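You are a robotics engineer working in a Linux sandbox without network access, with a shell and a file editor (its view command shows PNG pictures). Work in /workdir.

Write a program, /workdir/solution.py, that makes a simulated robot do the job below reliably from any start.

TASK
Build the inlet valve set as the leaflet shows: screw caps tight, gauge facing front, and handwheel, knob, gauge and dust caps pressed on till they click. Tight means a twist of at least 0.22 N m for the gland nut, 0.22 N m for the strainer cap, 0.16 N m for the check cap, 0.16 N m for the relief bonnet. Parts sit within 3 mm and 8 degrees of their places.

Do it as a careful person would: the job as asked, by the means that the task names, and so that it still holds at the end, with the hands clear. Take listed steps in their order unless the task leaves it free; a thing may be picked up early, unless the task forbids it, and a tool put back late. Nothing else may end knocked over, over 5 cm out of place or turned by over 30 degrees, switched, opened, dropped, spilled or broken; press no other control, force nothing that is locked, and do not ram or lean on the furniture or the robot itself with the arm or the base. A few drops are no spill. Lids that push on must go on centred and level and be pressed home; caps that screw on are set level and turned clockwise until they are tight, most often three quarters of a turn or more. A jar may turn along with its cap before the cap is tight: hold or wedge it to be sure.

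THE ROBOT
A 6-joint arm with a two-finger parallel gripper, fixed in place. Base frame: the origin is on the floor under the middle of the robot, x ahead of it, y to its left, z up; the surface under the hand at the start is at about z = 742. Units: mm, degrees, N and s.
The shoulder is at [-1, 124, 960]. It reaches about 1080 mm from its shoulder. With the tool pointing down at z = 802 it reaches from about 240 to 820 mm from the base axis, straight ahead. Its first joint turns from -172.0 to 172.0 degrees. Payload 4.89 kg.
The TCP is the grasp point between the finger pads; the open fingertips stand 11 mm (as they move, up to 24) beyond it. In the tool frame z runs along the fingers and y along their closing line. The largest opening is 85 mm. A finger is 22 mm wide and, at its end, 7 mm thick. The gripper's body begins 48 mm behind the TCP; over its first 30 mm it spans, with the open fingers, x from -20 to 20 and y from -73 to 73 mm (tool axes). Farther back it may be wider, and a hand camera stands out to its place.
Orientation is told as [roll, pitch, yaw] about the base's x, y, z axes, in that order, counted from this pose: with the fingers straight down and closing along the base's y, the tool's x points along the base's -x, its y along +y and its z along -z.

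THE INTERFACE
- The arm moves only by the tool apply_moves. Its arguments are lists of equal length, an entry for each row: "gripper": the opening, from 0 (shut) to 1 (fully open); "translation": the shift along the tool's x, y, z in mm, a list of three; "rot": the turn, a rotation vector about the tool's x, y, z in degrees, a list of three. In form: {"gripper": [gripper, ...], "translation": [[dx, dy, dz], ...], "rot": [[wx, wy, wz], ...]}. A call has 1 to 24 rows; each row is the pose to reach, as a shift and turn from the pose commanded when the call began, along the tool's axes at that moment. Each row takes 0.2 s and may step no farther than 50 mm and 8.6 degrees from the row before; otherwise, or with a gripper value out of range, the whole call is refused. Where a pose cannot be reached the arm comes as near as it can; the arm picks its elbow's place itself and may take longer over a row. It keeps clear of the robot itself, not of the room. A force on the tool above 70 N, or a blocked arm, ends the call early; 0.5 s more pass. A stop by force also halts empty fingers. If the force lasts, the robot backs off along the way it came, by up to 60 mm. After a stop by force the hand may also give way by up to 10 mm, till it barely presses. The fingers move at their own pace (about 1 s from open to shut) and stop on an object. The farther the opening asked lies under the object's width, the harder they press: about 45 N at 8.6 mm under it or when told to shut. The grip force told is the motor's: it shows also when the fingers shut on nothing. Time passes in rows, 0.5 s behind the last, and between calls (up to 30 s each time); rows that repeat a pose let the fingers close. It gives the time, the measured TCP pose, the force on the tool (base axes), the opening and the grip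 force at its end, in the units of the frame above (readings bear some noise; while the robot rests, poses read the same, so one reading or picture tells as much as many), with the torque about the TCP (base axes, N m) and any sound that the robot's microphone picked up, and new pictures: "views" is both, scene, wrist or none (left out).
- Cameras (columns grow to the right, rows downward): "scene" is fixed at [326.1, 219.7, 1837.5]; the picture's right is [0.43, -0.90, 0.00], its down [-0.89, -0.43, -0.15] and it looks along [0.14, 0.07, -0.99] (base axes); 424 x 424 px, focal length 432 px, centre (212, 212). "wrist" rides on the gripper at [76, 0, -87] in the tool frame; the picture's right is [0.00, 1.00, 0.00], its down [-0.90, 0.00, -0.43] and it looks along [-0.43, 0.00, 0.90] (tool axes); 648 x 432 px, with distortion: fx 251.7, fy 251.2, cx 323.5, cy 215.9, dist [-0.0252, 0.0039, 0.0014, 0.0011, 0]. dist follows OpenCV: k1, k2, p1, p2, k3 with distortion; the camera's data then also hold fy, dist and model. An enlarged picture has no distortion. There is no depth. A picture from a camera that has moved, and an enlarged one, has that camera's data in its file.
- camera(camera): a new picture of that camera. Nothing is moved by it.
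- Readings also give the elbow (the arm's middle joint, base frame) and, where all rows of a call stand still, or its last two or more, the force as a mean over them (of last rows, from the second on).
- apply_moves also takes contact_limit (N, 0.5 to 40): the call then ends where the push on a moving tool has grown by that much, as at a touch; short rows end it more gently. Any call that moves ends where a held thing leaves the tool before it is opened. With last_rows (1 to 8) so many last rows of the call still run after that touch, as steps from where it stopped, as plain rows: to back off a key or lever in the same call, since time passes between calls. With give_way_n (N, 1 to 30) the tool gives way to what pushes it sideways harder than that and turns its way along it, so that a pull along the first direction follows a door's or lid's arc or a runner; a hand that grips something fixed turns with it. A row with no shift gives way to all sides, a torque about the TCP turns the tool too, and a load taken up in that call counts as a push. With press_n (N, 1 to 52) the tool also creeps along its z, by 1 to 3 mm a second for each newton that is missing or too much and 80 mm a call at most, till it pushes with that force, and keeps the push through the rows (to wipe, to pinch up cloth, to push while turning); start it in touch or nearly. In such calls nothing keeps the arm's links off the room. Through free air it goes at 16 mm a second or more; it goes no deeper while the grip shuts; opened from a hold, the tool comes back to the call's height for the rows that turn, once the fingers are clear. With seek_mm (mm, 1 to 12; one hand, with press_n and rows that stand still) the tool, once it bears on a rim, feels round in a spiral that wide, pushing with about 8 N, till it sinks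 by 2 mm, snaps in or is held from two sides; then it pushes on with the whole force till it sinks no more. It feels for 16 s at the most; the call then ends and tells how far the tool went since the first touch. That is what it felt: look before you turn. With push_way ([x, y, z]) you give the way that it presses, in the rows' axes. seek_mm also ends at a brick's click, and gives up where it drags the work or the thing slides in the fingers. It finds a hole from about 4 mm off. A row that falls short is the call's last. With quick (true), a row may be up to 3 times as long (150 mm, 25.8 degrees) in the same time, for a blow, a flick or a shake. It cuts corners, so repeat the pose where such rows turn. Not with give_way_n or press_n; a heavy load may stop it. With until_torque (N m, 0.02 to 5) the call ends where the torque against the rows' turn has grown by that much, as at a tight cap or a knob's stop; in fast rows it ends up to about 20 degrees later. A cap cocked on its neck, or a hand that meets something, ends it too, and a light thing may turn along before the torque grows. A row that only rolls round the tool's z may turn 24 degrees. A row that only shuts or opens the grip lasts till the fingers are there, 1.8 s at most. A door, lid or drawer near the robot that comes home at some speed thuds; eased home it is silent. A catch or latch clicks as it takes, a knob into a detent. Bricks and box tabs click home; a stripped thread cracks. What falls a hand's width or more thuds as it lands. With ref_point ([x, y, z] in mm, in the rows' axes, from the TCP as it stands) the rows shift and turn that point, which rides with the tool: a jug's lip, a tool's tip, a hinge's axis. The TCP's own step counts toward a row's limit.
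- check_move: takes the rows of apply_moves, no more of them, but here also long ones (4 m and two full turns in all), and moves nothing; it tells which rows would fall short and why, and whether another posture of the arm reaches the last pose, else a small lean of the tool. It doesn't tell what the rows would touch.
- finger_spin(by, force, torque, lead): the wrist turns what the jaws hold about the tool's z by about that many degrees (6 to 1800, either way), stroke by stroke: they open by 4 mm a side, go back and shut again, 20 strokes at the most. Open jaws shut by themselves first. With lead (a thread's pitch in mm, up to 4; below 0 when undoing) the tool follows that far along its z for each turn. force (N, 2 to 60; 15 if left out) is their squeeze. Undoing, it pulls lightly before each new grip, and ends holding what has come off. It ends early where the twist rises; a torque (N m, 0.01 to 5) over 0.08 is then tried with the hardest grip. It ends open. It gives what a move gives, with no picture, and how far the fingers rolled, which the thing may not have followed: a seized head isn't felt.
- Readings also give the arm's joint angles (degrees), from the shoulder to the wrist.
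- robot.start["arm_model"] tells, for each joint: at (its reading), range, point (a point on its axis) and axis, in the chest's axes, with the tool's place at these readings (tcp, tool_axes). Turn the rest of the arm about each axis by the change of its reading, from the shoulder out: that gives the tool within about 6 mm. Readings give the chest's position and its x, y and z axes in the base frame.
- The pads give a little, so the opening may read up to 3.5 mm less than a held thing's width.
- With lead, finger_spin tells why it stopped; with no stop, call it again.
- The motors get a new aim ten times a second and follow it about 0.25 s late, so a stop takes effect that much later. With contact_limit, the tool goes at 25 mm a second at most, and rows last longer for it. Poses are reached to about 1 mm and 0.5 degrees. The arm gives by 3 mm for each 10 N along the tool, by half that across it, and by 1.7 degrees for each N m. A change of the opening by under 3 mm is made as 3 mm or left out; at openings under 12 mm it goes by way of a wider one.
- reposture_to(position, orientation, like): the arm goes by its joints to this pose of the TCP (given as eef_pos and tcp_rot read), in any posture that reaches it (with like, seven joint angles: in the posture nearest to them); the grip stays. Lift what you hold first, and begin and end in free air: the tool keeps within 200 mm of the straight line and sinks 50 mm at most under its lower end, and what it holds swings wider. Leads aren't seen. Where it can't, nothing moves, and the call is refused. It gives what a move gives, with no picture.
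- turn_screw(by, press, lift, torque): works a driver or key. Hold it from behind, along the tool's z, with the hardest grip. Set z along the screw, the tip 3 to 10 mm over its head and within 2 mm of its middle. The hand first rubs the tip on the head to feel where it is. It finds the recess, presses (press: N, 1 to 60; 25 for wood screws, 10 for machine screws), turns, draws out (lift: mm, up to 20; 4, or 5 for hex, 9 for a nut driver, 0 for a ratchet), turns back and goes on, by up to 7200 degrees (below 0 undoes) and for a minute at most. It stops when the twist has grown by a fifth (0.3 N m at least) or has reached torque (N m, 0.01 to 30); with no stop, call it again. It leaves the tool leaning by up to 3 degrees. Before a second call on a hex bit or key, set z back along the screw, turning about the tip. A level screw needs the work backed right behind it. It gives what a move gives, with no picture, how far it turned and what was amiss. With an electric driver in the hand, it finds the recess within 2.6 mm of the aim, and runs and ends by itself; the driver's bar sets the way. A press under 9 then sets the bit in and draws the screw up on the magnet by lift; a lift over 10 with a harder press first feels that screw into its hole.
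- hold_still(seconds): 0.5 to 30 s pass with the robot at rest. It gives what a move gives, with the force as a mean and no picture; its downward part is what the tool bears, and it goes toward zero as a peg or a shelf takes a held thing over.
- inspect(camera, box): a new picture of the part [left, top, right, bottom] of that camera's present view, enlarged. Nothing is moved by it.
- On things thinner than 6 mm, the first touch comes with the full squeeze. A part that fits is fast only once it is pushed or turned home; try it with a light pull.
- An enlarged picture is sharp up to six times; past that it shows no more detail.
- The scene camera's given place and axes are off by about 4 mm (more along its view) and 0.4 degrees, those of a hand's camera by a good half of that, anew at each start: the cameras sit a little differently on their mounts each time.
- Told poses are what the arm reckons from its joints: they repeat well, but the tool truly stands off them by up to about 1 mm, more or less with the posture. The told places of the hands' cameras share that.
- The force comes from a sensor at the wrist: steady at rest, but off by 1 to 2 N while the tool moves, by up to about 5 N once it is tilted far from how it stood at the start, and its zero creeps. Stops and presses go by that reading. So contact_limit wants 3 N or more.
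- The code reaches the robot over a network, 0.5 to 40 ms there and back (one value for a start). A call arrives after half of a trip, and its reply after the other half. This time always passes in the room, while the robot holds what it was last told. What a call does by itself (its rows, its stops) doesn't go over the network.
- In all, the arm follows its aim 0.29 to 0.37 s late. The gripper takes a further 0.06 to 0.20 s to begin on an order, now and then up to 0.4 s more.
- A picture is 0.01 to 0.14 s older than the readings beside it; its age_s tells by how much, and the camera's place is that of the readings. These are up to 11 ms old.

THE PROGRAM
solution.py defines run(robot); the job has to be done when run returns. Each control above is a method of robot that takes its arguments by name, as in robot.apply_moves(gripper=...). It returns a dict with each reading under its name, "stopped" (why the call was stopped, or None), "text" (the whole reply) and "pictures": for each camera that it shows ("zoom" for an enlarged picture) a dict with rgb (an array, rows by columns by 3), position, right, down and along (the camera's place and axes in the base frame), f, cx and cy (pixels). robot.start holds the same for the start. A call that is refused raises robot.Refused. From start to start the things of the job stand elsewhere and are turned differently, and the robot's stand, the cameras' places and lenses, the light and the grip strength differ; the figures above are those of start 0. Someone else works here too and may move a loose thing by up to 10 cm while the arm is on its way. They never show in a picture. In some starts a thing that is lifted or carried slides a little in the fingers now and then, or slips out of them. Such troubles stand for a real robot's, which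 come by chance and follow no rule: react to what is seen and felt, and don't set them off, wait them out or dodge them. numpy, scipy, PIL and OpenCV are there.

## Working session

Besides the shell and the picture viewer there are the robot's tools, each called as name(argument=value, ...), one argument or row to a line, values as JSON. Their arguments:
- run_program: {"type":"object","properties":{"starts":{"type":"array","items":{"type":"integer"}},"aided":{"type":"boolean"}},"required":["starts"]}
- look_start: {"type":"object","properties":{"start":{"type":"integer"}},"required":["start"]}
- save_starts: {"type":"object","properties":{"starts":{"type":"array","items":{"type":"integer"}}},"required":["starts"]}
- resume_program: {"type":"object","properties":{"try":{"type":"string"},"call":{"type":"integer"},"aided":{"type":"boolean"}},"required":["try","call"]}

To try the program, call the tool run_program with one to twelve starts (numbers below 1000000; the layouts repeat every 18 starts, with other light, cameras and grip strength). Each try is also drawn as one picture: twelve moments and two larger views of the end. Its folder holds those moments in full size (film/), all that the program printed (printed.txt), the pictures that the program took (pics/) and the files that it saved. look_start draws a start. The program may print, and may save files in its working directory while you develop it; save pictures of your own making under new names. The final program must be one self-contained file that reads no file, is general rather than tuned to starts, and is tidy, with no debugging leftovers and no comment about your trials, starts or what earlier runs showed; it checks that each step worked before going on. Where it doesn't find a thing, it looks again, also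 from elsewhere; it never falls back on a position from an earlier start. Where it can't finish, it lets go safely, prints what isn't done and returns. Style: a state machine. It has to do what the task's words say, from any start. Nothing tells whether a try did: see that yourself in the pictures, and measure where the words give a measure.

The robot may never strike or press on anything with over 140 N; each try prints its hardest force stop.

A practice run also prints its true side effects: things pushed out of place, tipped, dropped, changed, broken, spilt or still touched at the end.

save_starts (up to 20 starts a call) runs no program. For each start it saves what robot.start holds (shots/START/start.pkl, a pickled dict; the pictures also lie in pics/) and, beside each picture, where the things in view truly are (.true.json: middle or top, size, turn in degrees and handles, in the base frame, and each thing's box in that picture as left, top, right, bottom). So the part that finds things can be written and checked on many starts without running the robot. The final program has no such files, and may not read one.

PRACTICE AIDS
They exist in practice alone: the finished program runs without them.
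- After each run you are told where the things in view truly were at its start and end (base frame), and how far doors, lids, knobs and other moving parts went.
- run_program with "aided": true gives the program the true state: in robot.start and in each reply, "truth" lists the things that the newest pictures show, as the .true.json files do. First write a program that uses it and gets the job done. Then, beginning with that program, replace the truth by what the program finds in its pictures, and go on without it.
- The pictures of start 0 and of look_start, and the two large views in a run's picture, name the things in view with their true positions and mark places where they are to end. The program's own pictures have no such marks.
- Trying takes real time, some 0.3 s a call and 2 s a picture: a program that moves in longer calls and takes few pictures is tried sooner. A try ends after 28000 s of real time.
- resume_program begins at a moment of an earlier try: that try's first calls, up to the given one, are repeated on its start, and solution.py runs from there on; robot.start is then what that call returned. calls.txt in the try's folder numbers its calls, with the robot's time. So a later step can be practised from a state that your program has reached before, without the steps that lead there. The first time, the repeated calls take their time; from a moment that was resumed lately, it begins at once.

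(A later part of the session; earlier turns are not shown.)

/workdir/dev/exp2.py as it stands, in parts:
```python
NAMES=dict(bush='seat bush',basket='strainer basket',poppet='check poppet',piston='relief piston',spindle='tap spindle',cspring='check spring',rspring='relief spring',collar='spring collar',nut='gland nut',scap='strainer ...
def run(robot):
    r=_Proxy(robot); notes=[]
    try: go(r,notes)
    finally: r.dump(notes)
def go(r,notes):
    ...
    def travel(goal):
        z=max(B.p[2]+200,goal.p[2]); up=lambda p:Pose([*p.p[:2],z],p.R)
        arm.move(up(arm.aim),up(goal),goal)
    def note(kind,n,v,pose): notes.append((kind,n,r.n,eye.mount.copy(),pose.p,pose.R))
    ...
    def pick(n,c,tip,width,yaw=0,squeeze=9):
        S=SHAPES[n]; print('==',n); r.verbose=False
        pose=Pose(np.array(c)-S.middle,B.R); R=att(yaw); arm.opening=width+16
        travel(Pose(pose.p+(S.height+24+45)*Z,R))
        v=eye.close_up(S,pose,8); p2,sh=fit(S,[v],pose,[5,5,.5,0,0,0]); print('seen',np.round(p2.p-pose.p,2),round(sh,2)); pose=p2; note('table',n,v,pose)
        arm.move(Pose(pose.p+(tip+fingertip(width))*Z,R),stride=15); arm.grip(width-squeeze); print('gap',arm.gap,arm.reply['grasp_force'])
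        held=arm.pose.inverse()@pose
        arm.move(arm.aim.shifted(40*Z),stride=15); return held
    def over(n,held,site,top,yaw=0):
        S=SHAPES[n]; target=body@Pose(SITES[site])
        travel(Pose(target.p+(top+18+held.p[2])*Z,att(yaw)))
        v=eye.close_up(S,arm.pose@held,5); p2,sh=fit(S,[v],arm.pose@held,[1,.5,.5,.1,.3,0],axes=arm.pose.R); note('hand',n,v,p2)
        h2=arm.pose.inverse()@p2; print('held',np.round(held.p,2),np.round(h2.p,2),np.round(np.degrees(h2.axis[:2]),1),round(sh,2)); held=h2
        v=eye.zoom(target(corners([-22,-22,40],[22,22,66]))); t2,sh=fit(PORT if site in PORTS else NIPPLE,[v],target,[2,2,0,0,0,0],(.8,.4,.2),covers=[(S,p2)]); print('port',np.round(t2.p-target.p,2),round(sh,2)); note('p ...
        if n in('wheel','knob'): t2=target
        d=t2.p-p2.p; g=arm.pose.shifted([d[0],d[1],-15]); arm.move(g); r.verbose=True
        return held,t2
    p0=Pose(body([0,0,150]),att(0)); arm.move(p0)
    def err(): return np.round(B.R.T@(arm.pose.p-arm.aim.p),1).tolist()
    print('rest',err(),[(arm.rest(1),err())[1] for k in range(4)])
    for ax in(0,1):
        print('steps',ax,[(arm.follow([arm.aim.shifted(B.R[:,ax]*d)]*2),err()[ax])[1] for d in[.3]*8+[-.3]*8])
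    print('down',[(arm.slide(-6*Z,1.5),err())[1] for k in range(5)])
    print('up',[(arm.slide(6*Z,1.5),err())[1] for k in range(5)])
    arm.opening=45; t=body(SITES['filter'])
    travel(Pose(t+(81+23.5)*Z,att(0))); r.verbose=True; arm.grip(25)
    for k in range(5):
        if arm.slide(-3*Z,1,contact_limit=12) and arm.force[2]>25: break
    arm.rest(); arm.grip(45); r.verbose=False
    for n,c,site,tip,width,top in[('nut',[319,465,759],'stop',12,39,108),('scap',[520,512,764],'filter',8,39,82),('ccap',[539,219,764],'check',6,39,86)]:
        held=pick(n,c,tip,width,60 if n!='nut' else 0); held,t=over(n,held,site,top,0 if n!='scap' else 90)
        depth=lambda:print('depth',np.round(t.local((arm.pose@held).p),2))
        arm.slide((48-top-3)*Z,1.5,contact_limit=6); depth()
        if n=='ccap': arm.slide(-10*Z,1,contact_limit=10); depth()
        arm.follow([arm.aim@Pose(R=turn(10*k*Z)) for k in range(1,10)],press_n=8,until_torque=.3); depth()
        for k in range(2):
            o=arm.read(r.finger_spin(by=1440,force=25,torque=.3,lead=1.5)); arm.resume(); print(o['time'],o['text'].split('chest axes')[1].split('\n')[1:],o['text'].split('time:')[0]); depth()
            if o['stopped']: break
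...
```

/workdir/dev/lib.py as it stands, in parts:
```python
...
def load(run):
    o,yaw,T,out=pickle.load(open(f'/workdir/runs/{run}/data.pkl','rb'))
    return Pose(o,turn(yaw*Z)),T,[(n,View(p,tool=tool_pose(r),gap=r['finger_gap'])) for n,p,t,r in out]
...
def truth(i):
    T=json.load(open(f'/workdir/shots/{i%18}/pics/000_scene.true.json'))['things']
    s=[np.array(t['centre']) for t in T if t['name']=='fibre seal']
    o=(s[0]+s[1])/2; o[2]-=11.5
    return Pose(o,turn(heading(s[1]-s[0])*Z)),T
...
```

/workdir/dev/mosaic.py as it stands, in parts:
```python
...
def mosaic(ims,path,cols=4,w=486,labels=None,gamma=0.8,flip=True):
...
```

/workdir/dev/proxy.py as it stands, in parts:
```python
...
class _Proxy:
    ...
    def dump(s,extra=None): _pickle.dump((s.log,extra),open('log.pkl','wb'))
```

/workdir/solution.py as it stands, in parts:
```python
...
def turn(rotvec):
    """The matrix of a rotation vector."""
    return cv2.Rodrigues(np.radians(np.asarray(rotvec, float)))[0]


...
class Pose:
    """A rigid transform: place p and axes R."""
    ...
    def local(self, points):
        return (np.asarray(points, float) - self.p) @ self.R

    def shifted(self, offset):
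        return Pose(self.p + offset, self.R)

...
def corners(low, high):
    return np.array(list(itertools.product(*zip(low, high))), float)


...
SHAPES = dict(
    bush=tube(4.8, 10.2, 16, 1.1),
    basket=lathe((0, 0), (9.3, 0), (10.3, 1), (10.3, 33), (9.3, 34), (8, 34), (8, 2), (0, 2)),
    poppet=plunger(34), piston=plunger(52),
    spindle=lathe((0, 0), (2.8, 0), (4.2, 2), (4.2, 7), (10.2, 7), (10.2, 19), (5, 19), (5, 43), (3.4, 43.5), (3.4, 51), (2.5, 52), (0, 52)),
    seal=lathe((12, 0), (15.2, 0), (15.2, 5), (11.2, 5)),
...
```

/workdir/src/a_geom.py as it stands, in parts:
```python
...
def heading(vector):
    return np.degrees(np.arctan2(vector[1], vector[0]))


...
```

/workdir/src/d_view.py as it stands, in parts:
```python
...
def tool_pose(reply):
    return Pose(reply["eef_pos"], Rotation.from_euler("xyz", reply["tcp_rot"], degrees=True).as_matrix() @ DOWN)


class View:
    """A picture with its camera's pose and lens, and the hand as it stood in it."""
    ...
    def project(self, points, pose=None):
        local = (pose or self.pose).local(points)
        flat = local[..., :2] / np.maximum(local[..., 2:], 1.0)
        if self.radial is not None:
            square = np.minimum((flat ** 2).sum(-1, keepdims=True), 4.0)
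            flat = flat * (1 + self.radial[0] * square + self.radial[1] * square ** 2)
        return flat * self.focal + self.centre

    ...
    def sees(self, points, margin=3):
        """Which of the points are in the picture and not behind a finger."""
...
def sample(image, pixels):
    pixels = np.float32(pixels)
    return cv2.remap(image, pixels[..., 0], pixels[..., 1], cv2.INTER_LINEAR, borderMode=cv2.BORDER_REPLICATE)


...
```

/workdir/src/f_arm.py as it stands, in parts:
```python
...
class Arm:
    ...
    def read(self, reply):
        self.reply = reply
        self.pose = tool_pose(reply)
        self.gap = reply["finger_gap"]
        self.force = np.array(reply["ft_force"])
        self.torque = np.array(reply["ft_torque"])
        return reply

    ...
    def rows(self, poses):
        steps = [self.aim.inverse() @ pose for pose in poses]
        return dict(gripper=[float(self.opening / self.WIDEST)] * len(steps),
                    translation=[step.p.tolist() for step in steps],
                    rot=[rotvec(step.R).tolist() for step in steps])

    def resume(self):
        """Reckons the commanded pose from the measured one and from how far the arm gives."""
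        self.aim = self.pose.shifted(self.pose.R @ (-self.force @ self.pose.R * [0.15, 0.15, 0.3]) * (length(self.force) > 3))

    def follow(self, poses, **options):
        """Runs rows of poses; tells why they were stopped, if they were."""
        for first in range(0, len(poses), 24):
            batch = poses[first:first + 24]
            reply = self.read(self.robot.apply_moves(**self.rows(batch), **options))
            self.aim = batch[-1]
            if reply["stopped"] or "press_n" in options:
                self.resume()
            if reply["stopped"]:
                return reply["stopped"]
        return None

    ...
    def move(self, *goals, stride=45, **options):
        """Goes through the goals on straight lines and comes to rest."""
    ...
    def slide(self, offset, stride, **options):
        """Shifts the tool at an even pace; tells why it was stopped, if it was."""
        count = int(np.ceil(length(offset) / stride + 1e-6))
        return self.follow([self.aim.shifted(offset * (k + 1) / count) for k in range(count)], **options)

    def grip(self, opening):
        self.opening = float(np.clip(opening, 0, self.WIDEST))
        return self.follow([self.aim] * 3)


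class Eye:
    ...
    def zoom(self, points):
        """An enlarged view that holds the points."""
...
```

```bash
cd /workdir && python3 - <<'E'
import re
s=open('src/f_arm.py').read()
s=s.replace('''            if reply["stopped"] or "press_n" in options:
                self.resume()
''','''            if "press_n" in options:
                self.aim = self.pose
            elif reply["stopped"]:
                self.resume()
''')
open('src/f_arm.py','w').write(s)
s=open('dev/exp2.py').read()
a=s.index("    p0=Pose(body([0,0,150])"); b=s.index("    arm.opening=45;")
s=s[:a]+s[b:]
a=s.index("    for n,c,site,tip,width,top in[('nut'")
s=s[:a]+'''    def get(n,c,tip,width,yaw,site,top,yaw2,name):
        for k in range(3):
            try:
                held=pick(n,c,tip,width,yaw); return over(n,held,site,top,yaw2)
            except Setback as e:
                print('SETBACK',e); arm.grip(85); r.apply_moves(**arm.rows([arm.aim]*4),views='both'); c=r.truth[name][0]['centre']; print(r.truth[name])
    for n,c,site,tip,width,top in[('nut',[319,465,759],'stop',12,39,108),('scap',[520,512,764],'filter',8,39,82),('ccap',[539,219,764],'check',6,39,86)]:
        held,t=get(n,c,tip,width,60 if n!='nut' else 0,site,top,0 if n!='scap' else 90,NAMES[n])
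        depth=lambda:print('depth',np.round(t.local((arm.pose@held).p),2))
        arm.slide((48-top-3)*Z,1.5,contact_limit=6); depth()
        if n=='ccap': arm.slide(-10*Z,1,contact_limit=10); depth()
        arm.follow([arm.aim@Pose(R=turn(10*k*Z)) for k in range(1,10)],press_n=8,until_torque=.3); depth()
        for k in range(2):
            o=arm.read(r.finger_spin(by=1440,force=25,torque=.3,lead=1.5)); arm.aim=arm.pose; print(o['time'],o['text'].split('chest axes')[1].split('\\n')[1:],o['text'].split('time:')[0]); depth()
            if o['stopped']: break
        arm.grip(width+12)
        r.verbose=False; arm.move(arm.aim.shifted(70*Z)); travel(Pose(t.p+160*Z,att(0))); v=eye.zoom(t(corners([-22,-22,50],[22,22,100]))); note('after',n,v,t)
        print('true',[(np.round(t.local(x['centre'])-SHAPES[n].middle,1),x['tilt']) for x in r.truth[NAMES[n]]])
    for n,c,site,tip,width,top,yaw,name in[('wheel',[478,568,752],'stop',1.5,41,108,90,'tap handwheel'),('gauge',[891,15,787.5],'gauge',48,22,71,90,'pressure gauge'),('dust',B([-333,67,9]),'inlet',5,26,56,0,'dust cap')]:
        held,t=get(n,c,tip,width,yaw,site,top,yaw,name)
        depth=lambda:print('depth',np.round(t.local((arm.pose@held).p),2))
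        arm.slide(-25*Z,1.5,contact_limit=5); depth()
        for k in range(9):
            arm.slide(-2*Z,1)
            if arm.force[2]>38: break
        depth(); arm.move(arm.pose); arm.grip(width+12)
        r.verbose=False; arm.move(arm.aim.shifted(70*Z)); travel(Pose(t.p+190*Z,att(0))); v=eye.zoom(t(corners([-22,-22,50],[22,22,130]))); note('after',n,v,t)
        print('true',[(np.round(t.local(x['centre'])-SHAPES[n].middle,1),x['tilt']) for x in r.truth.get(name,[])])
'''
s=s.replace("finally: r.dump(notes)","except Exception as e:\n        import traceback; print(traceback.format_exc())\n    finally: r.dump(notes); print(' '*2600)")
open('dev/exp2.py','w').write(s)
E
cat src/*.py dev/proxy.py dev/exp2.py > solution.py; python3 -m py_compile solution.py
```

```text
(no output)
```

resume_program(
  try="007_start1",
  call=178,
  aided=true,
)

```text
start 1: the program ran to its end; ended at 894 s after 151 calls; force stops 0; side effects: none; picture: runs/010_start1/film.png
truly, at the start (base frame, mm): seat bush middle [492.0, 191.0, 753.0], turned -60.0 degrees; tap spindle middle [451.0, 299.0, 771.0], turned 68.0 degrees; strainer basket middle [463.0, 362.0, 762.0], turned -48.0 degrees; fibre seal middle [505.0, 282.0, 757.0], turned -53.0 degrees; fibre seal middle [624.0, 122.0, 757.0], turned -53.0 degrees; check poppet middle [458.0, 254.0, 762.0], turned -116.0 degrees; check spring middle [654.0, 473.0, 759.0], turned -77.0 degrees; relief piston middle [593.0, 158.0, 771.0], turned -129.0 degrees; relief spring middle [553.0, 124.0, 762.0], turned -80.0 degrees; spring collar middle [807.0, 127.0, 758.0], turned -53.0 degrees; gland nut middle [319.0, 465.0, 759.0], turned -95.0 degrees; tap handwheel middle [478.0, 568.0, 752.0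], turned -53.0 degrees; strainer cap middle [520.0, 512.0, 764.0], turned -53.0 degrees; check cap middle [539.0, 219.0, 764.0], turned -130.0 degrees; relief bonnet middle [596.0, -139.0, 751.0], turned -70.0 degrees; test knob middle [771.0, -74.0, 753.0], turned -53.0 degrees
truly, at the end (base frame, mm): tap spindle middle [544.0, 404.0, 763.0], turned 104.0 degrees; fibre seal middle [769.0, 190.0, 814.0], turned -58.0 degrees; relief piston middle [728.0, 243.0, 819.0], turned -129.0 degrees; relief spring middle [727.0, 243.0, 819.0], turned -80.0 degrees; spring collar middle [727.0, 243.0, 840.0], turned -54.0 degrees; gland nut middle [548.0, 398.0, 773.0], turned -94.0 degrees; tap handwheel middle [611.0, 400.0, 818.0], turned -53.0 degrees; strainer cap middle [649.0, 348.0, 815.0], turned -33.0 degrees; check cap middle [689.0, 295.0, 816.0], turned 142.0 degrees; relief bonnet middle [596.0, -139.0, 751.0], turned -70.0 degrees; test knob middle [771.0, -74.0, 753.0], turned -53.0 degrees; pressure gauge middle [768.0, 190.0, 841.0], turned -53.0 degrees; dust cap middle [593.0, 347.0, 797.0], turned 93.0 degrees; dust cap middle [723.0, -12.0, 754.0], turned 171.0 degrees; valve body middle [679.0, 288.0, 778.0], turned -53.0 degrees; valve kit board middle [641.0, 259.0, 748.0], turned -53.0 degrees
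```

```bash
cd /workdir && ./show 010_start1 330
```

```text
 # 2 apply -66.1 -0.2 104.7 36.7 F 0.2 0.4 0.4 Tz 0.01 gap 30.4 38.6 
 # 3 apply contact_limit: 12 -65.9 0.2 104.3 36.7 F -0.1 0.2 6.1 Tz 0.01 gap 30.4 38.1 
 # 4 apply contact_limit: 12 -66.0 0.2 102.9 36.7 F -1.0 0.0 9.9 Tz 0.02 gap 30.4 38.5 
 # 5 apply contact_limit: 12 -66.2 -0.1 101.2 36.7 F -0.1 0.3 11.5 Tz 0.01 gap 30.4 38.1 
 # 6 apply contact_limit: 12 -66.4 -0.7 92.2 36.7 F -0.3 0.8 0.3 Tz 0.01 gap 30.4 38.4 
 # 7 apply contact_limit: 12 -66.6 -0.6 90.6 36.7 F -0.3 0.4 2.9 Tz 0.03 gap 30.4 38.5 
 # 8 hold_ seconds: 0.5 -66.6 -0.6 90.6 36.7 F -0.3 0.7 2.9 Tz 0.03 gap 30.4 38.3 
 # 9 apply -66.7 -0.5 89.2 36.7 F 0.1 0.4 0.6 Tz 0.02 gap 45.5 0.1 
== nut
seen 0.09 0.27 1.08 0.45
gap 39.9 45.2
SETBACK a move was stopped: stopped in row 13: the held thing left the tool; the commanded pose is now the measured one
name: gland nut centre: 408.0 420.0 759.0 size: 39.0 39.0 28.0 yaw: -115.0 tilt: 180 foot_top_z: 745.0 774.0
== nut
seen 0.8 0.65 0.15 0.26
gap 38.9 50.3
held -0.04 -0.08 34.7 -0.81 0.15 34.45 -0.1 0.1 0.43
port 0.19 0.27 0. 0.53
 # 27 apply contact_limit: 6 -132.0 -0.3 110.7 36.7 F 0.0 0.1 -0.7 Tz 0.01 gap 38.9 49.9 
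 # 28 apply contact_limit: 6 -131.7 -0.1 110.1 36.7 F 0.1 0.2 0.8 Tz 0.01 gap 38.9 49.6 stopped: "stopped in row 4: TOUCH
depth 0.15 0.46 75.65
 # 29 apply press_n: 8 until_torque: 0.3 -131.6 -0.2 110.1 -53.2 F 0.0 0.3 6.0 Tz 0.04 gap 38.9 50.4 
depth 1.39 -0.32 75.65
 # 30 finge by: 1440 force: 25 torque: 0.3 lead: 1.5 -132.6 0.3 110.1 -123.3 F -0.3 0.4 -0.1 Tz 0.01 gap 58.1 0.0 fingers rolled: 970.0 strokes: 6
440.7 fingers rolled: 970.0 strokes: 6 
depth 0.33 -0.79 75.66
 # 31 finge by: 1440 force: 25 torque: 0.3 lead: 1.5 -131.9 1.2 109.4 -122.9 F 0.0 0.9 -0.5 Tz 0.01 gap 58.1 0.0 fingers rolled: 900.0 strokes: 6
508.4 fingers rolled: 900.0 strokes: 6 
depth 0.87 -0.08 74.96
 # 32 apply -131.9 1.2 109.4 -122.9 F -0.1 1.0 -0.6 Tz 0.01 gap 50.8 0.1 
true (array( 0.4 -0.4 75.5) 180)
== scap
seen 0.52 -0.51 0.48 0.4
gap 38.3 51.4
held 0.18 -0.19 29.82 0.46 -0.17 29.47 0.3 0. 0.49
port 0.25 0.26 0. 0.5
 # 46 apply contact_limit: 6 -66.3 0.2 86.8 126.7 F -0.2 0.4 0.3 Tz 0.03 gap 38.3 51.1 stopped: "stopped in row 21: TOUCH
depth 0.35 -0.09 57.34
 # 47 apply press_n: 8 until_torque: 0.3 -66.1 0.4 86.3 36.6 F -1.8 -3.9 8.3 Tz 0.07 gap 38.3 52.0 
depth 0.19 -0.58 56.84
 # 48 finge by: 1440 force: 25 torque: 0.3 lead: 1.5 -66.3 0.5 85.2 -1.3 F -0.9 0.3 0.1 Tz 0.0 gap 57.8 0.1 stopped: the twist at the wrist rose to the torque asked for fingers rolled: 988.0 strokes: 8
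622.9 fingers rolled: 988.0 strokes: 8 stopped: the twist at the wrist rose to the torque asked for 
depth -0.16 -0.53 55.74
 # 49 apply -66.3 0.5 85.2 -1.3 F -0.5 0.4 0.0 Tz 0.0 gap 50.8 0.1 
true (array(-0.7 -0.3 51.2) 0)
== ccap
seen 0.92 0.62 0.13 0.36
gap 39.9 48.7
SETBACK a move was stopped: stopped in row 7: the held thing left the tool; the commanded pose is now the measured one
name: check cap centre: 538.0 219.0 764.0 size: 39.0 39.0 38.0 yaw: -161.0 tilt: 0 foot_top_z: 745.0 784.0
== ccap
seen 0.42 0.44 0.12 0.34
gap 39.9 45.2
held 0.12 -0.15 28.83 0.11 0.07 28.93 0.2 0.1 0.33
port -0.16 0.6 0. 0.57
 # 70 apply contact_limit: 6 -0.3 0.4 85.3 36.7 F -0.8 0.4 0.4 Tz 0.02 gap 39.9 45.4 stopped: "stopped in row 24: TOUCH
depth 0.26 0.13 56.37
 # 71 apply contact_limit: 10 -0.3 0.4 85.3 36.7 F -0.4 0.6 0.8 Tz 0.01 gap 39.9 45.3 stopped: "stopped in row 8: TOUCH
depth 0.26 0.13 56.37
 # 72 apply press_n: 8 until_torque: 0.3 0.3 0.1 84.9 -53.1 F -2.0 -2.8 6.8 Tz 0.05 gap 39.9 45.6 
depth 0.85 -0.13 55.97
 # 73 finge by: 1440 force: 25 torque: 0.3 lead: 1.5 -0.4 0.2 81.3 -132.8 F -0.5 0.3 -0.3 Tz 0.0 gap 60.1 0.0 fingers rolled: 980.0 strokes: 6
740.9 fingers rolled: 980.0 strokes: 6 
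depth 0.12 0.16 52.37
 # 74 finge by: 1440 force: 25 torque: 0.3 lead: 1.5 -0.4 0.6 81.4 36.0 F -0.6 0.9 0.0 Tz 0.01 gap 60.1 0.0 stopped: the twist at the wrist rose to the torque asked for fingers rolled: 0.0 strokes: 2
764.3 fingers rolled: 0.0 strokes: 2 stopped: the twist at the wrist rose to the torque asked for 
depth 0.11 0.23 52.47
 # 75 apply -0.4 0.6 81.4 36.0 F -1.0 0.8 -0.1 Tz 0.0 gap 51.2 0.0 
true (array(-0.4 -0.6 51.5) 0)
== wheel
seen 0.45 0.46 0.13 0.68
gap 40.9 50.6
held -2.000e-02 3.700e-01 2.407e+01 -0.39 0.08 23.98 -0.2 0. 0.58
port -0.54 0.57 0. 0.64
 # 89 apply contact_limit: 5 -131.3 0.3 109.5 126.5 F -0.8 0.3 0.3 Tz 0.01 gap 40.9 50.7 
depth 0.22 0.25 85.52
 # 90 apply -131.5 0.4 107.9 126.5 F -0.9 0.6 0.6 Tz 0.01 gap 40.9 50.8 
 # 91 apply -131.5 0.4 105.9 126.5 F -1.1 0.5 0.3 Tz 0.01 gap 40.9 51.0 
 # 92 apply -131.5 0.0 103.8 126.5 F -0.9 0.6 0.2 Tz 0.02 gap 40.9 50.6 
 # 93 apply -131.5 0.2 102.1 126.5 F -0.8 1.0 -0.2 Tz 0.01 gap 40.9 51.3 
 # 94 apply -131.3 0.2 99.7 126.5 F -0.6 0.5 0.2 Tz 0.02 gap 40.9 51.1 
 # 95 apply -131.6 0.1 98.1 126.5 F -1.0 0.8 0.3 Tz 0.02 gap 40.9 51.4 
 # 96 apply -131.4 0.0 95.9 126.5 F -0.5 0.6 0.1 Tz 0.01 gap 40.9 50.8 
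 # 97 apply -131.4 0.2 94.0 126.5 F -0.5 0.6 0.2 Tz 0.0 gap 40.9 51.1 
 # 98 apply -131.3 0.1 92.0 126.5 F -0.7 0.6 0.0 Tz 0.01 gap 40.9 50.5 
depth 1.800e-01 3.000e-02 6.802e+01
 # 99 apply -131.3 0.1 92.1 126.5 F -0.7 0.2 0.4 Tz 0.01 gap 40.9 50.5 
 # 100 apply -131.3 0.1 92.1 126.5 F -0.8 0.7 0.1 Tz 0.01 gap 53.5 0.1 
true (array( 0.3 -0.1 65.7) 0)
== gauge
seen 0.19 -0.2 -0.03 0.54
gap 22.1 42.9
held 0.1 -0.51 71.83 2.00e-02 4.20e-01 7.16e+01 -0.1 -0.1 0.46
port -0.55 0.51 0. 0.39
 # 113 apply contact_limit: 5 131.1 -0.1 127.5 126.7 F -0.4 0.6 0.9 Tz 0.0 gap 22.1 43.4 stopped: "stopped in row 15: TOUCH
depth -0.3 -0.22 55.9 
 # 114 apply 131.1 -0.1 127.4 126.7 F -0.7 0.9 5.0 Tz 0.01 gap 22.1 43.0 
 # 115 apply 131.2 0.1 127.4 126.7 F -1.6 1.0 9.1 Tz 0.01 gap 22.1 42.9 
 # 116 apply 131.3 0.0 127.3 126.7 F -0.3 0.9 12.4 Tz 0.01 gap 22.1 42.8 
 # 117 apply 131.5 0.1 127.3 126.7 F -0.9 1.3 16.1 Tz 0.0 gap 22.1 42.8 
 # 118 apply 131.5 0.1 127.2 126.7 F -1.8 1.2 20.3 Tz 0.01 gap 22.1 42.7 
 # 119 apply 131.5 0.1 127.1 126.7 F -2.9 1.3 24.0 Tz 0.0 gap 22.1 43.0 
 # 120 apply 131.5 0.1 126.3 126.7 F -6.4 0.0 26.6 Tz 0.01 gap 22.1 42.6 heard: snap
 # 121 apply 131.5 0.1 126.3 126.7 F -7.4 0.1 30.4 Tz 0.0 gap 22.1 42.6 
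 # 122 apply 131.5 0.1 125.6 126.8 F -7.2 -0.1 32.8 Tz 0.01 gap 22.1 43.8 
depth 0.43 -0.08 54. 
 # 123 apply 131.5 0.1 125.4 126.7 F -1.2 0.4 0.7 Tz 0.03 gap 22.1 42.3 
 # 124 apply 131.5 0.1 125.9 126.7 F -0.6 0.7 0.0 Tz 0.01 gap 34.0 0.0 
true (array(-0. -0.3 55.2) 0)
== dust
seen 1.24 -1.51 0.05 0.52
gap 26.4 42.7
held 0.91 0.15 28.95 1.23 0.4 29.03 -0.2 -0. 0.61
port -0.47 0.52 0. 0.52
 # 137 apply contact_limit: 5 -99.0 -44.6 72.5 36.4 F -1.0 0.8 1.0 Tz 0.02 gap 26.4 43.0 stopped: "stopped in row 14: TOUCH
depth 0.32 0.26 43.47
 # 138 apply -99.1 -44.6 72.4 36.4 F -1.4 0.6 5.4 Tz 0.02 gap 26.4 42.6 
 # 139 apply -99.1 -44.6 72.4 36.4 F -2.4 0.1 9.5 Tz 0.02 gap 26.4 42.9 
 # 140 apply -99.1 -44.4 72.3 36.4 F -3.8 -0.5 14.1 Tz 0.03 gap 26.4 42.9 
 # 141 apply -99.1 -44.3 72.3 36.4 F -5.1 -0.8 18.8 Tz 0.03 gap 26.4 42.7 
 # 142 apply -99.1 -44.3 72.2 36.4 F -6.3 -1.0 22.8 Tz 0.03 gap 26.4 42.4 
 # 143 apply -99.2 -44.2 71.2 36.4 F -6.4 -1.3 23.8 Tz 0.02 gap 26.4 42.4 
 # 144 apply -99.1 -43.8 69.0 36.4 F -4.1 -0.7 23.3 Tz 0.01 gap 26.1 42.9 
 # 145 apply -99.2 -43.2 66.9 36.3 F -3.5 -0.1 22.2 Tz -0.01 gap 26.1 41.5 
 # 146 apply -99.3 -43.3 65.9 36.4 F -4.4 -0.8 23.9 Tz 0.02 gap 26.1 51.1 
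depth 2.000e-02 1.740e+00 3.687e+01
 # 147 apply -99.4 -43.3 66.2 36.4 F -1.1 0.7 0.7 Tz 0.01 gap 26.1 50.4 
 # 148 apply -99.2 -43.3 65.2 36.4 F -0.4 0.9 0.0 Tz 0.01 gap 37.6 0.1 
true (array( 0.3 0.7 42.7) 0)
 
```

View /workdir/runs/010_start1/film.png

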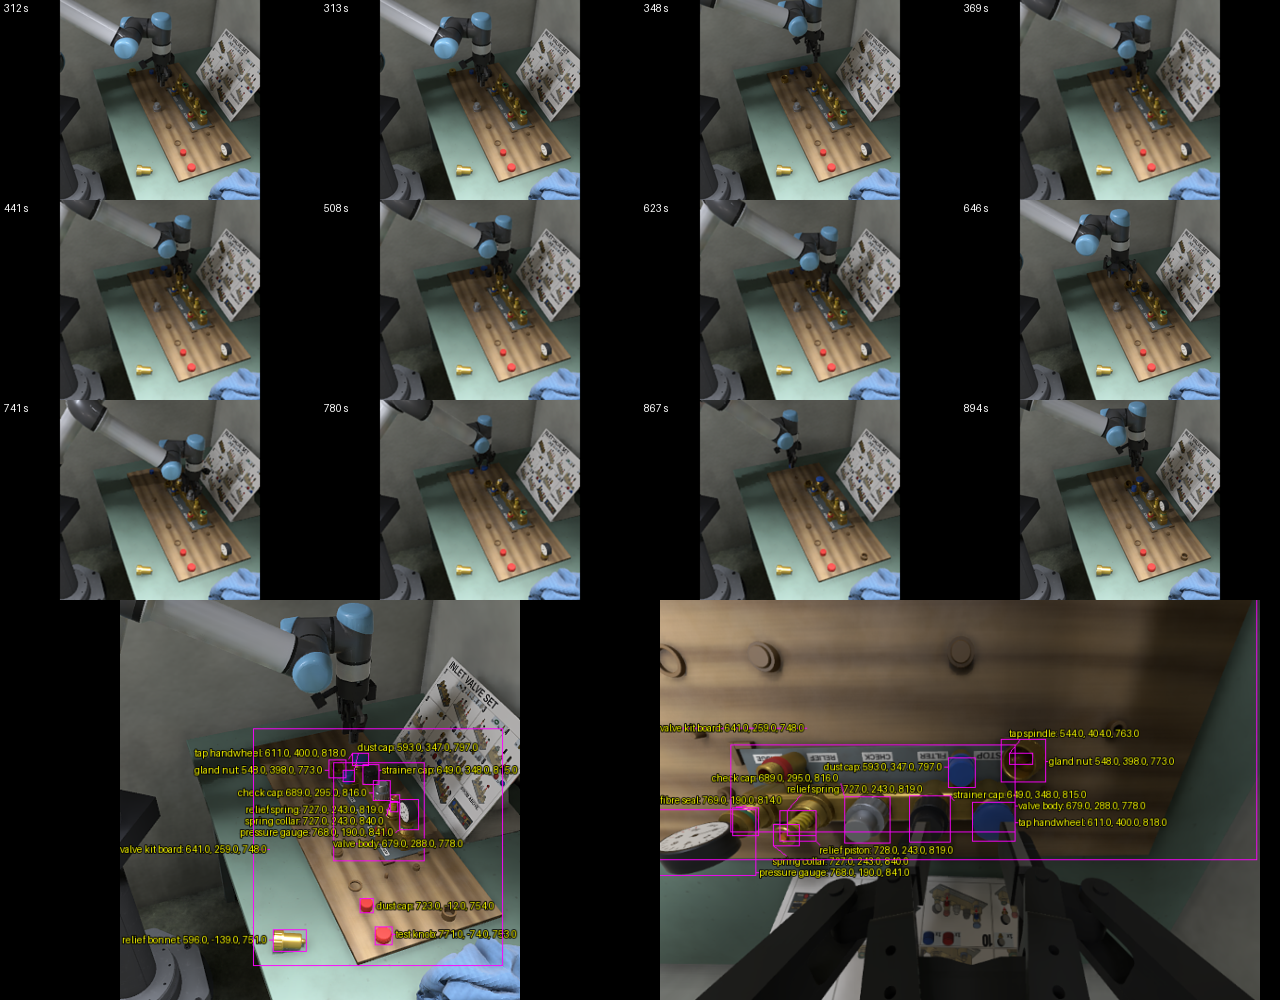

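```bash
cd /workdir && cat dev/mosaic.py && cat > /tmp/c.py <<'E'
from dev.lib import *
D=pickle.load(open('runs/005_start1/close.pkl','rb'))
print([(d[0],d[1],d[2]['rgb'].shape) for d in D][:6],len(D))
ims=[d[2]['rgb'][:,104:544] for d in D if d[1]>0]; lb=[d[0] for d in D if d[1]>0]
mosaic(ims,'/tmp/m.png',cols=6,w=260,labels=lb,gamma=.7,flip=True)
R=Run('010_start1')
for n,k,o,r in R.log:
    if r.get('stopped') and 'left' in r['stopped'] and k=='apply_moves':
        for m in (n-2,n-1,n,n+1): q=R.by[m][3]; print(m,R.by[m][1],q['time'],q['eef_pos'],q['finger_gap'],q['grasp_force'],q['ft_force'],q.get('heard'))
E
./py /tmp/c.py
```

```text
import cv2,numpy as np
def mosaic(ims,path,cols=4,w=486,labels=None,gamma=0.8,flip=True):
    out=[]
    for i,im in enumerate(ims):
        im=im[::-1,::-1] if flip else im
        h=int(w*ims[0].shape[0]/ims[0].shape[1])
        im=cv2.resize(np.ascontiguousarray(im[...,::-1]),(w,h),interpolation=cv2.INTER_AREA)
        im=(255*(im/255.)**gamma).astype('uint8')
        if labels: cv2.putText(im,str(labels[i]),(3,15),0,0.5,(255,255,255),1)
        out.append(im)
    while len(out)%cols: out.append(out[0]*0)
    cv2.imwrite(path,np.vstack([np.hstack(out[i:i+cols]) for i in range(0,len(out),cols)]))
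[('gland nut', 0, (436, 648, 3)), ('tap handwheel', 0, (436, 648, 3)), ('bluecap', 0, (436, 648, 3)), ('strainer cap', 0, (436, 648, 3)), ('strainer basket', 0, (436, 648, 3)), ('check spring', 0, (436, 648, 3))] 56
13 apply_moves 338.7 [318.5, 464.5, 780.5] 39.9 45.2 [-0.3, 0.4, 0.9] None
14 apply_moves 340.8 [318.1, 464.0, 820.5] 39.9 44.7 [0.0, 0.4, -1.3] None
15 apply_moves 344.0 [559.1, 411.2, 944.8] 30.4 0.0 [-0.8, 0.0, -0.2] thud
16 apply_moves 346.1 [559.1, 411.3, 945.1] 85.1 0.1 [-0.8, 0.0, 0.2] None
56 apply_moves 638.5 [539.5, 219.5, 774.0] 39.9 48.7 [-1.0, 0.8, 0.7] None
57 apply_moves 640.6 [539.4, 219.5, 814.1] 39.9 48.2 [-0.5, 0.5, -1.3] None
58 apply_moves 642.6 [551.0, 226.1, 946.3] 29.7 0.1 [-1.0, 0.2, -0.2] thud
59 apply_moves 644.7 [551.0, 225.8, 945.9] 85.1 0.0 [-0.7, 0.4, -0.4] None
```

View /tmp/m.png

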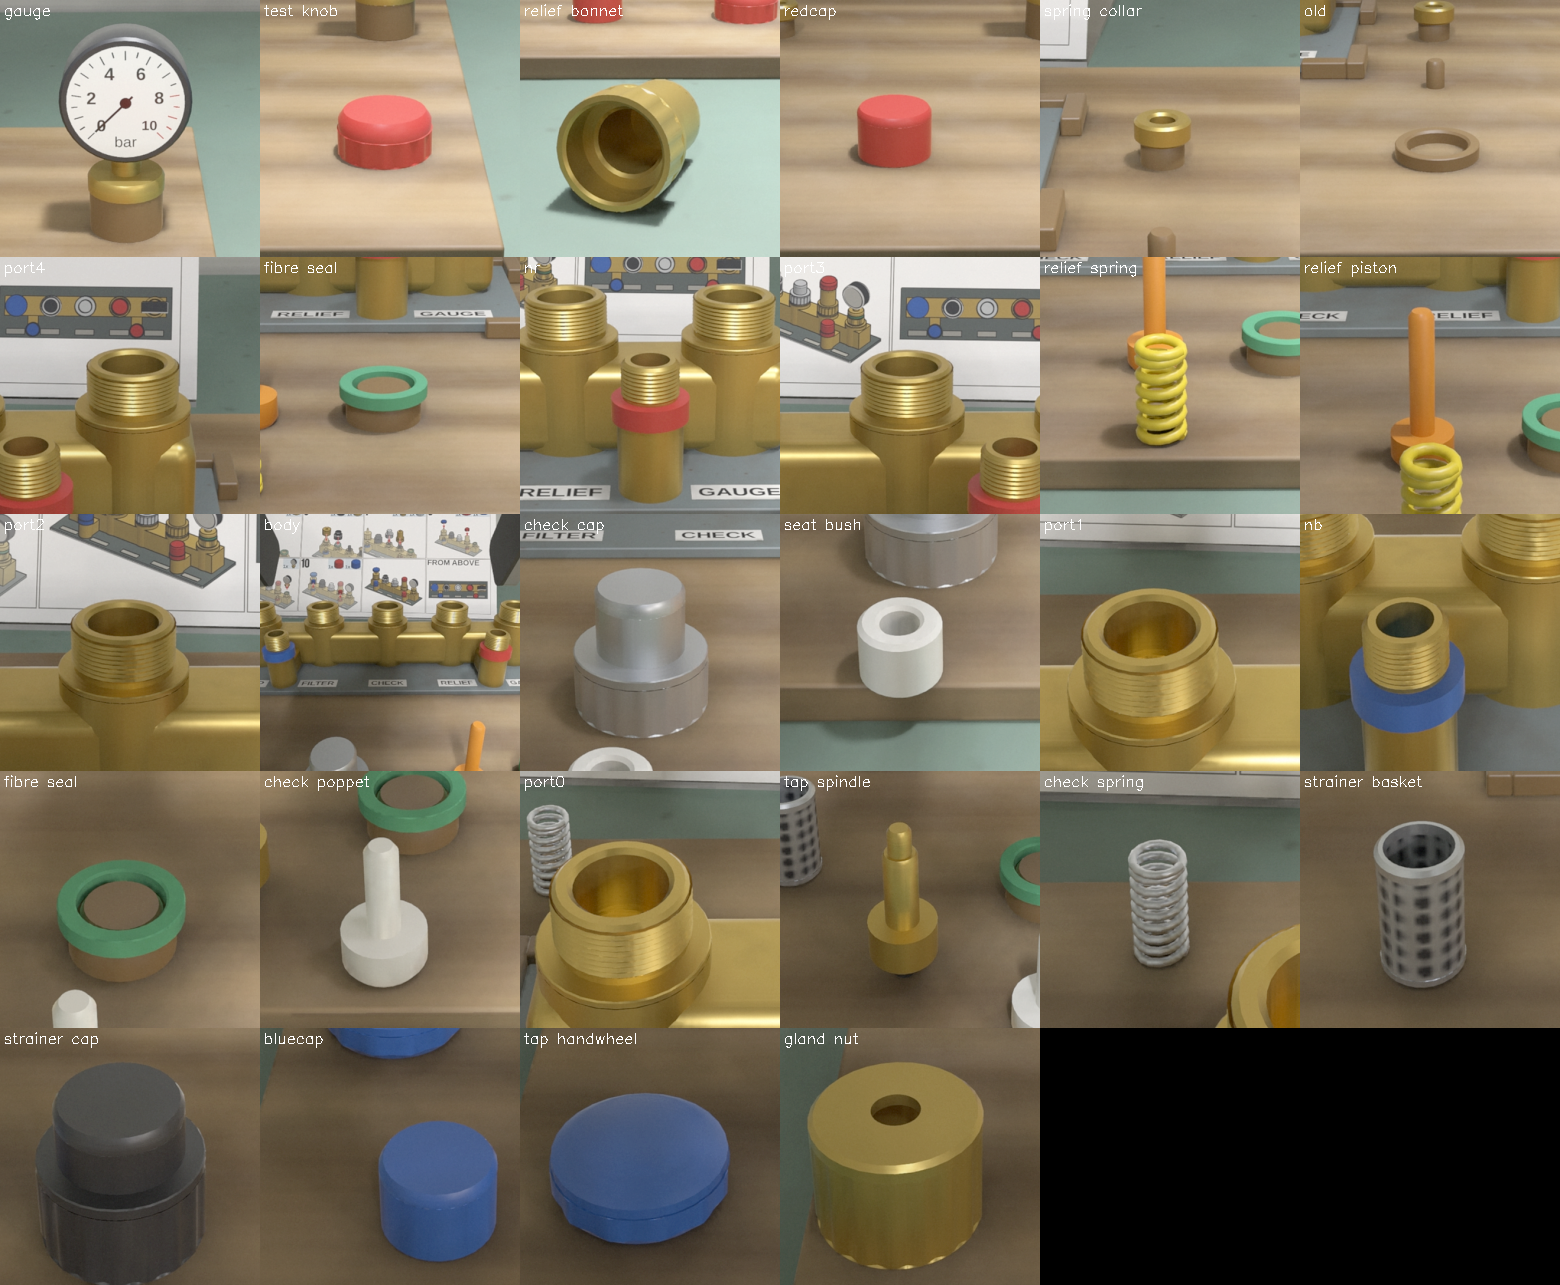

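```bash
cd /workdir && cat > /tmp/c.py <<'E'
from dev.lib import *
ims=[]
for i in range(18):
    s=pickle.load(open(f'shots/{i}/start.pkl','rb')); B,T=truth(i)
    print(i,np.round(B.p),round(heading(B.R[:,0])),'tcp',B.local(s['eef_pos']).round(),s['eef_pos'][2],s['tcp_rot'][2],'chest',s['chest position'],'cam',B.local(s['pictures']['scene']['position']).round())
    if i%3==0:
        g=np.stack([*np.meshgrid(np.arange(-100,1200,5.),np.arange(-600,1000,5.),indexing='ij'),np.full((260,320),750.)],-1)
        for v in (View(s['pictures']['scene']),View(s['pictures']['wrist'],tool=tool_pose(s))):
            ims.append(sample(v.rgb,v.project(g))*v.sees(g)[...,None])
mosaic(ims,'/tmp/m.png',cols=4,w=320)
E
./py /tmp/c.py
```

```text
0 [505. 280. 754.] -56 tcp [ -97. -121.  357.] 1111.8 -0.1 chest [0.2, 0.1, 960.1] cam [ -50. -182. 1083.]
1 [564. 202. 746.] -53 tcp [-88. -28. 297.] 1042.8 0.0 chest [0.1, 0.1, 960.0] cam [ 915. -349.  932.]
2 [474.  62. 754.] -77 tcp [-87.  83. 280.] 1035.0 -0.1 chest [0.0, 0.0, 960.1] cam [ 634. -731.  992.]
3 [604. 314. 744.] -54 tcp [-182.  -60.  305.] 1048.3 0.0 chest [-0.0, 0.0, 959.8] cam [ 225. -215. 1065.]
4 [591. 310. 746.] -53 tcp [ -16. -130.  277.] 1022.5 0.0 chest [-0.1, -0.0, 959.9] cam [ -51. -192. 1074.]
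5 [460. 324. 748.] -38 tcp [ 387. -197.  358.] 1106.6 -0.1 chest [0.0, 0.2, 959.9] cam [ 134. -112. 1096.]
6 [358. 403. 750.] -38 tcp [134. -84. 317.] 1067.5 0.0 chest [-0.2, -0.0, 959.9] cam [-106. -108. 1066.]
7 [336. 341. 756.] -40 tcp [349. -71. 363.] 1119.7 0.1 chest [-0.0, -0.1, 960.0] cam [-179. -241. 1382.]
8 [414. 262. 742.] -53 tcp [138.  43. 322.] 1064.8 0.0 chest [0.1, -0.2, 959.8] cam [-318. -183. 1022.]
9 [556. 254. 750.] -55 tcp [-387. -166.  346.] 1097.0 0.0 chest [0.1, 0.0, 960.0] cam [ -45. -154. 1076.]
10 [590. 269. 758.] -48 tcp [-380.  -11.  314.] 1071.2 0.0 chest [0.1, 0.0, 959.9] cam [ 274. -152. 1031.]
11 [434. 308. 752.] -36 tcp [ 318. -234.  332.] 1083.3 0.0 chest [-0.2, 0.2, 960.0] cam [ 155. -366. 1399.]
12 [412. 394. 752.] -33 tcp [-257.  -16.  360.] 1111.9 0.0 chest [0.2, -0.0, 959.9] cam [ 188. -197. 1031.]
13 [499. 159. 750.] -59 tcp [ 112. -126.  255.] 1005.7 0.3 chest [0.0, 0.0, 960.0] cam [-338. -223. 1009.]
14 [600. 266. 756.] -49 tcp [ 144. -181.  294.] 1049.0 0.0 chest [-0.0, 0.1, 959.9] cam [-169. -278. 1443.]
15 [436. 370. 758.] -44 tcp [ 226. -113.  332.] 1090.6 0.0 chest [0.1, 0.1, 960.0] cam [ 142. -139. 1043.]
16 [494. 388. 752.] -41 tcp [ 293. -233.  342.] 1094.9 -0.1 chest [-0.0, -0.1, 960.0] cam [-332. -324. 1369.]
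17 [580. 217. 756.] -59 tcp [ 189. -135.  352.] 1107.0 0.0 chest [-0.1, -0.1, 960.2] cam [  11. -122. 1096.]
```

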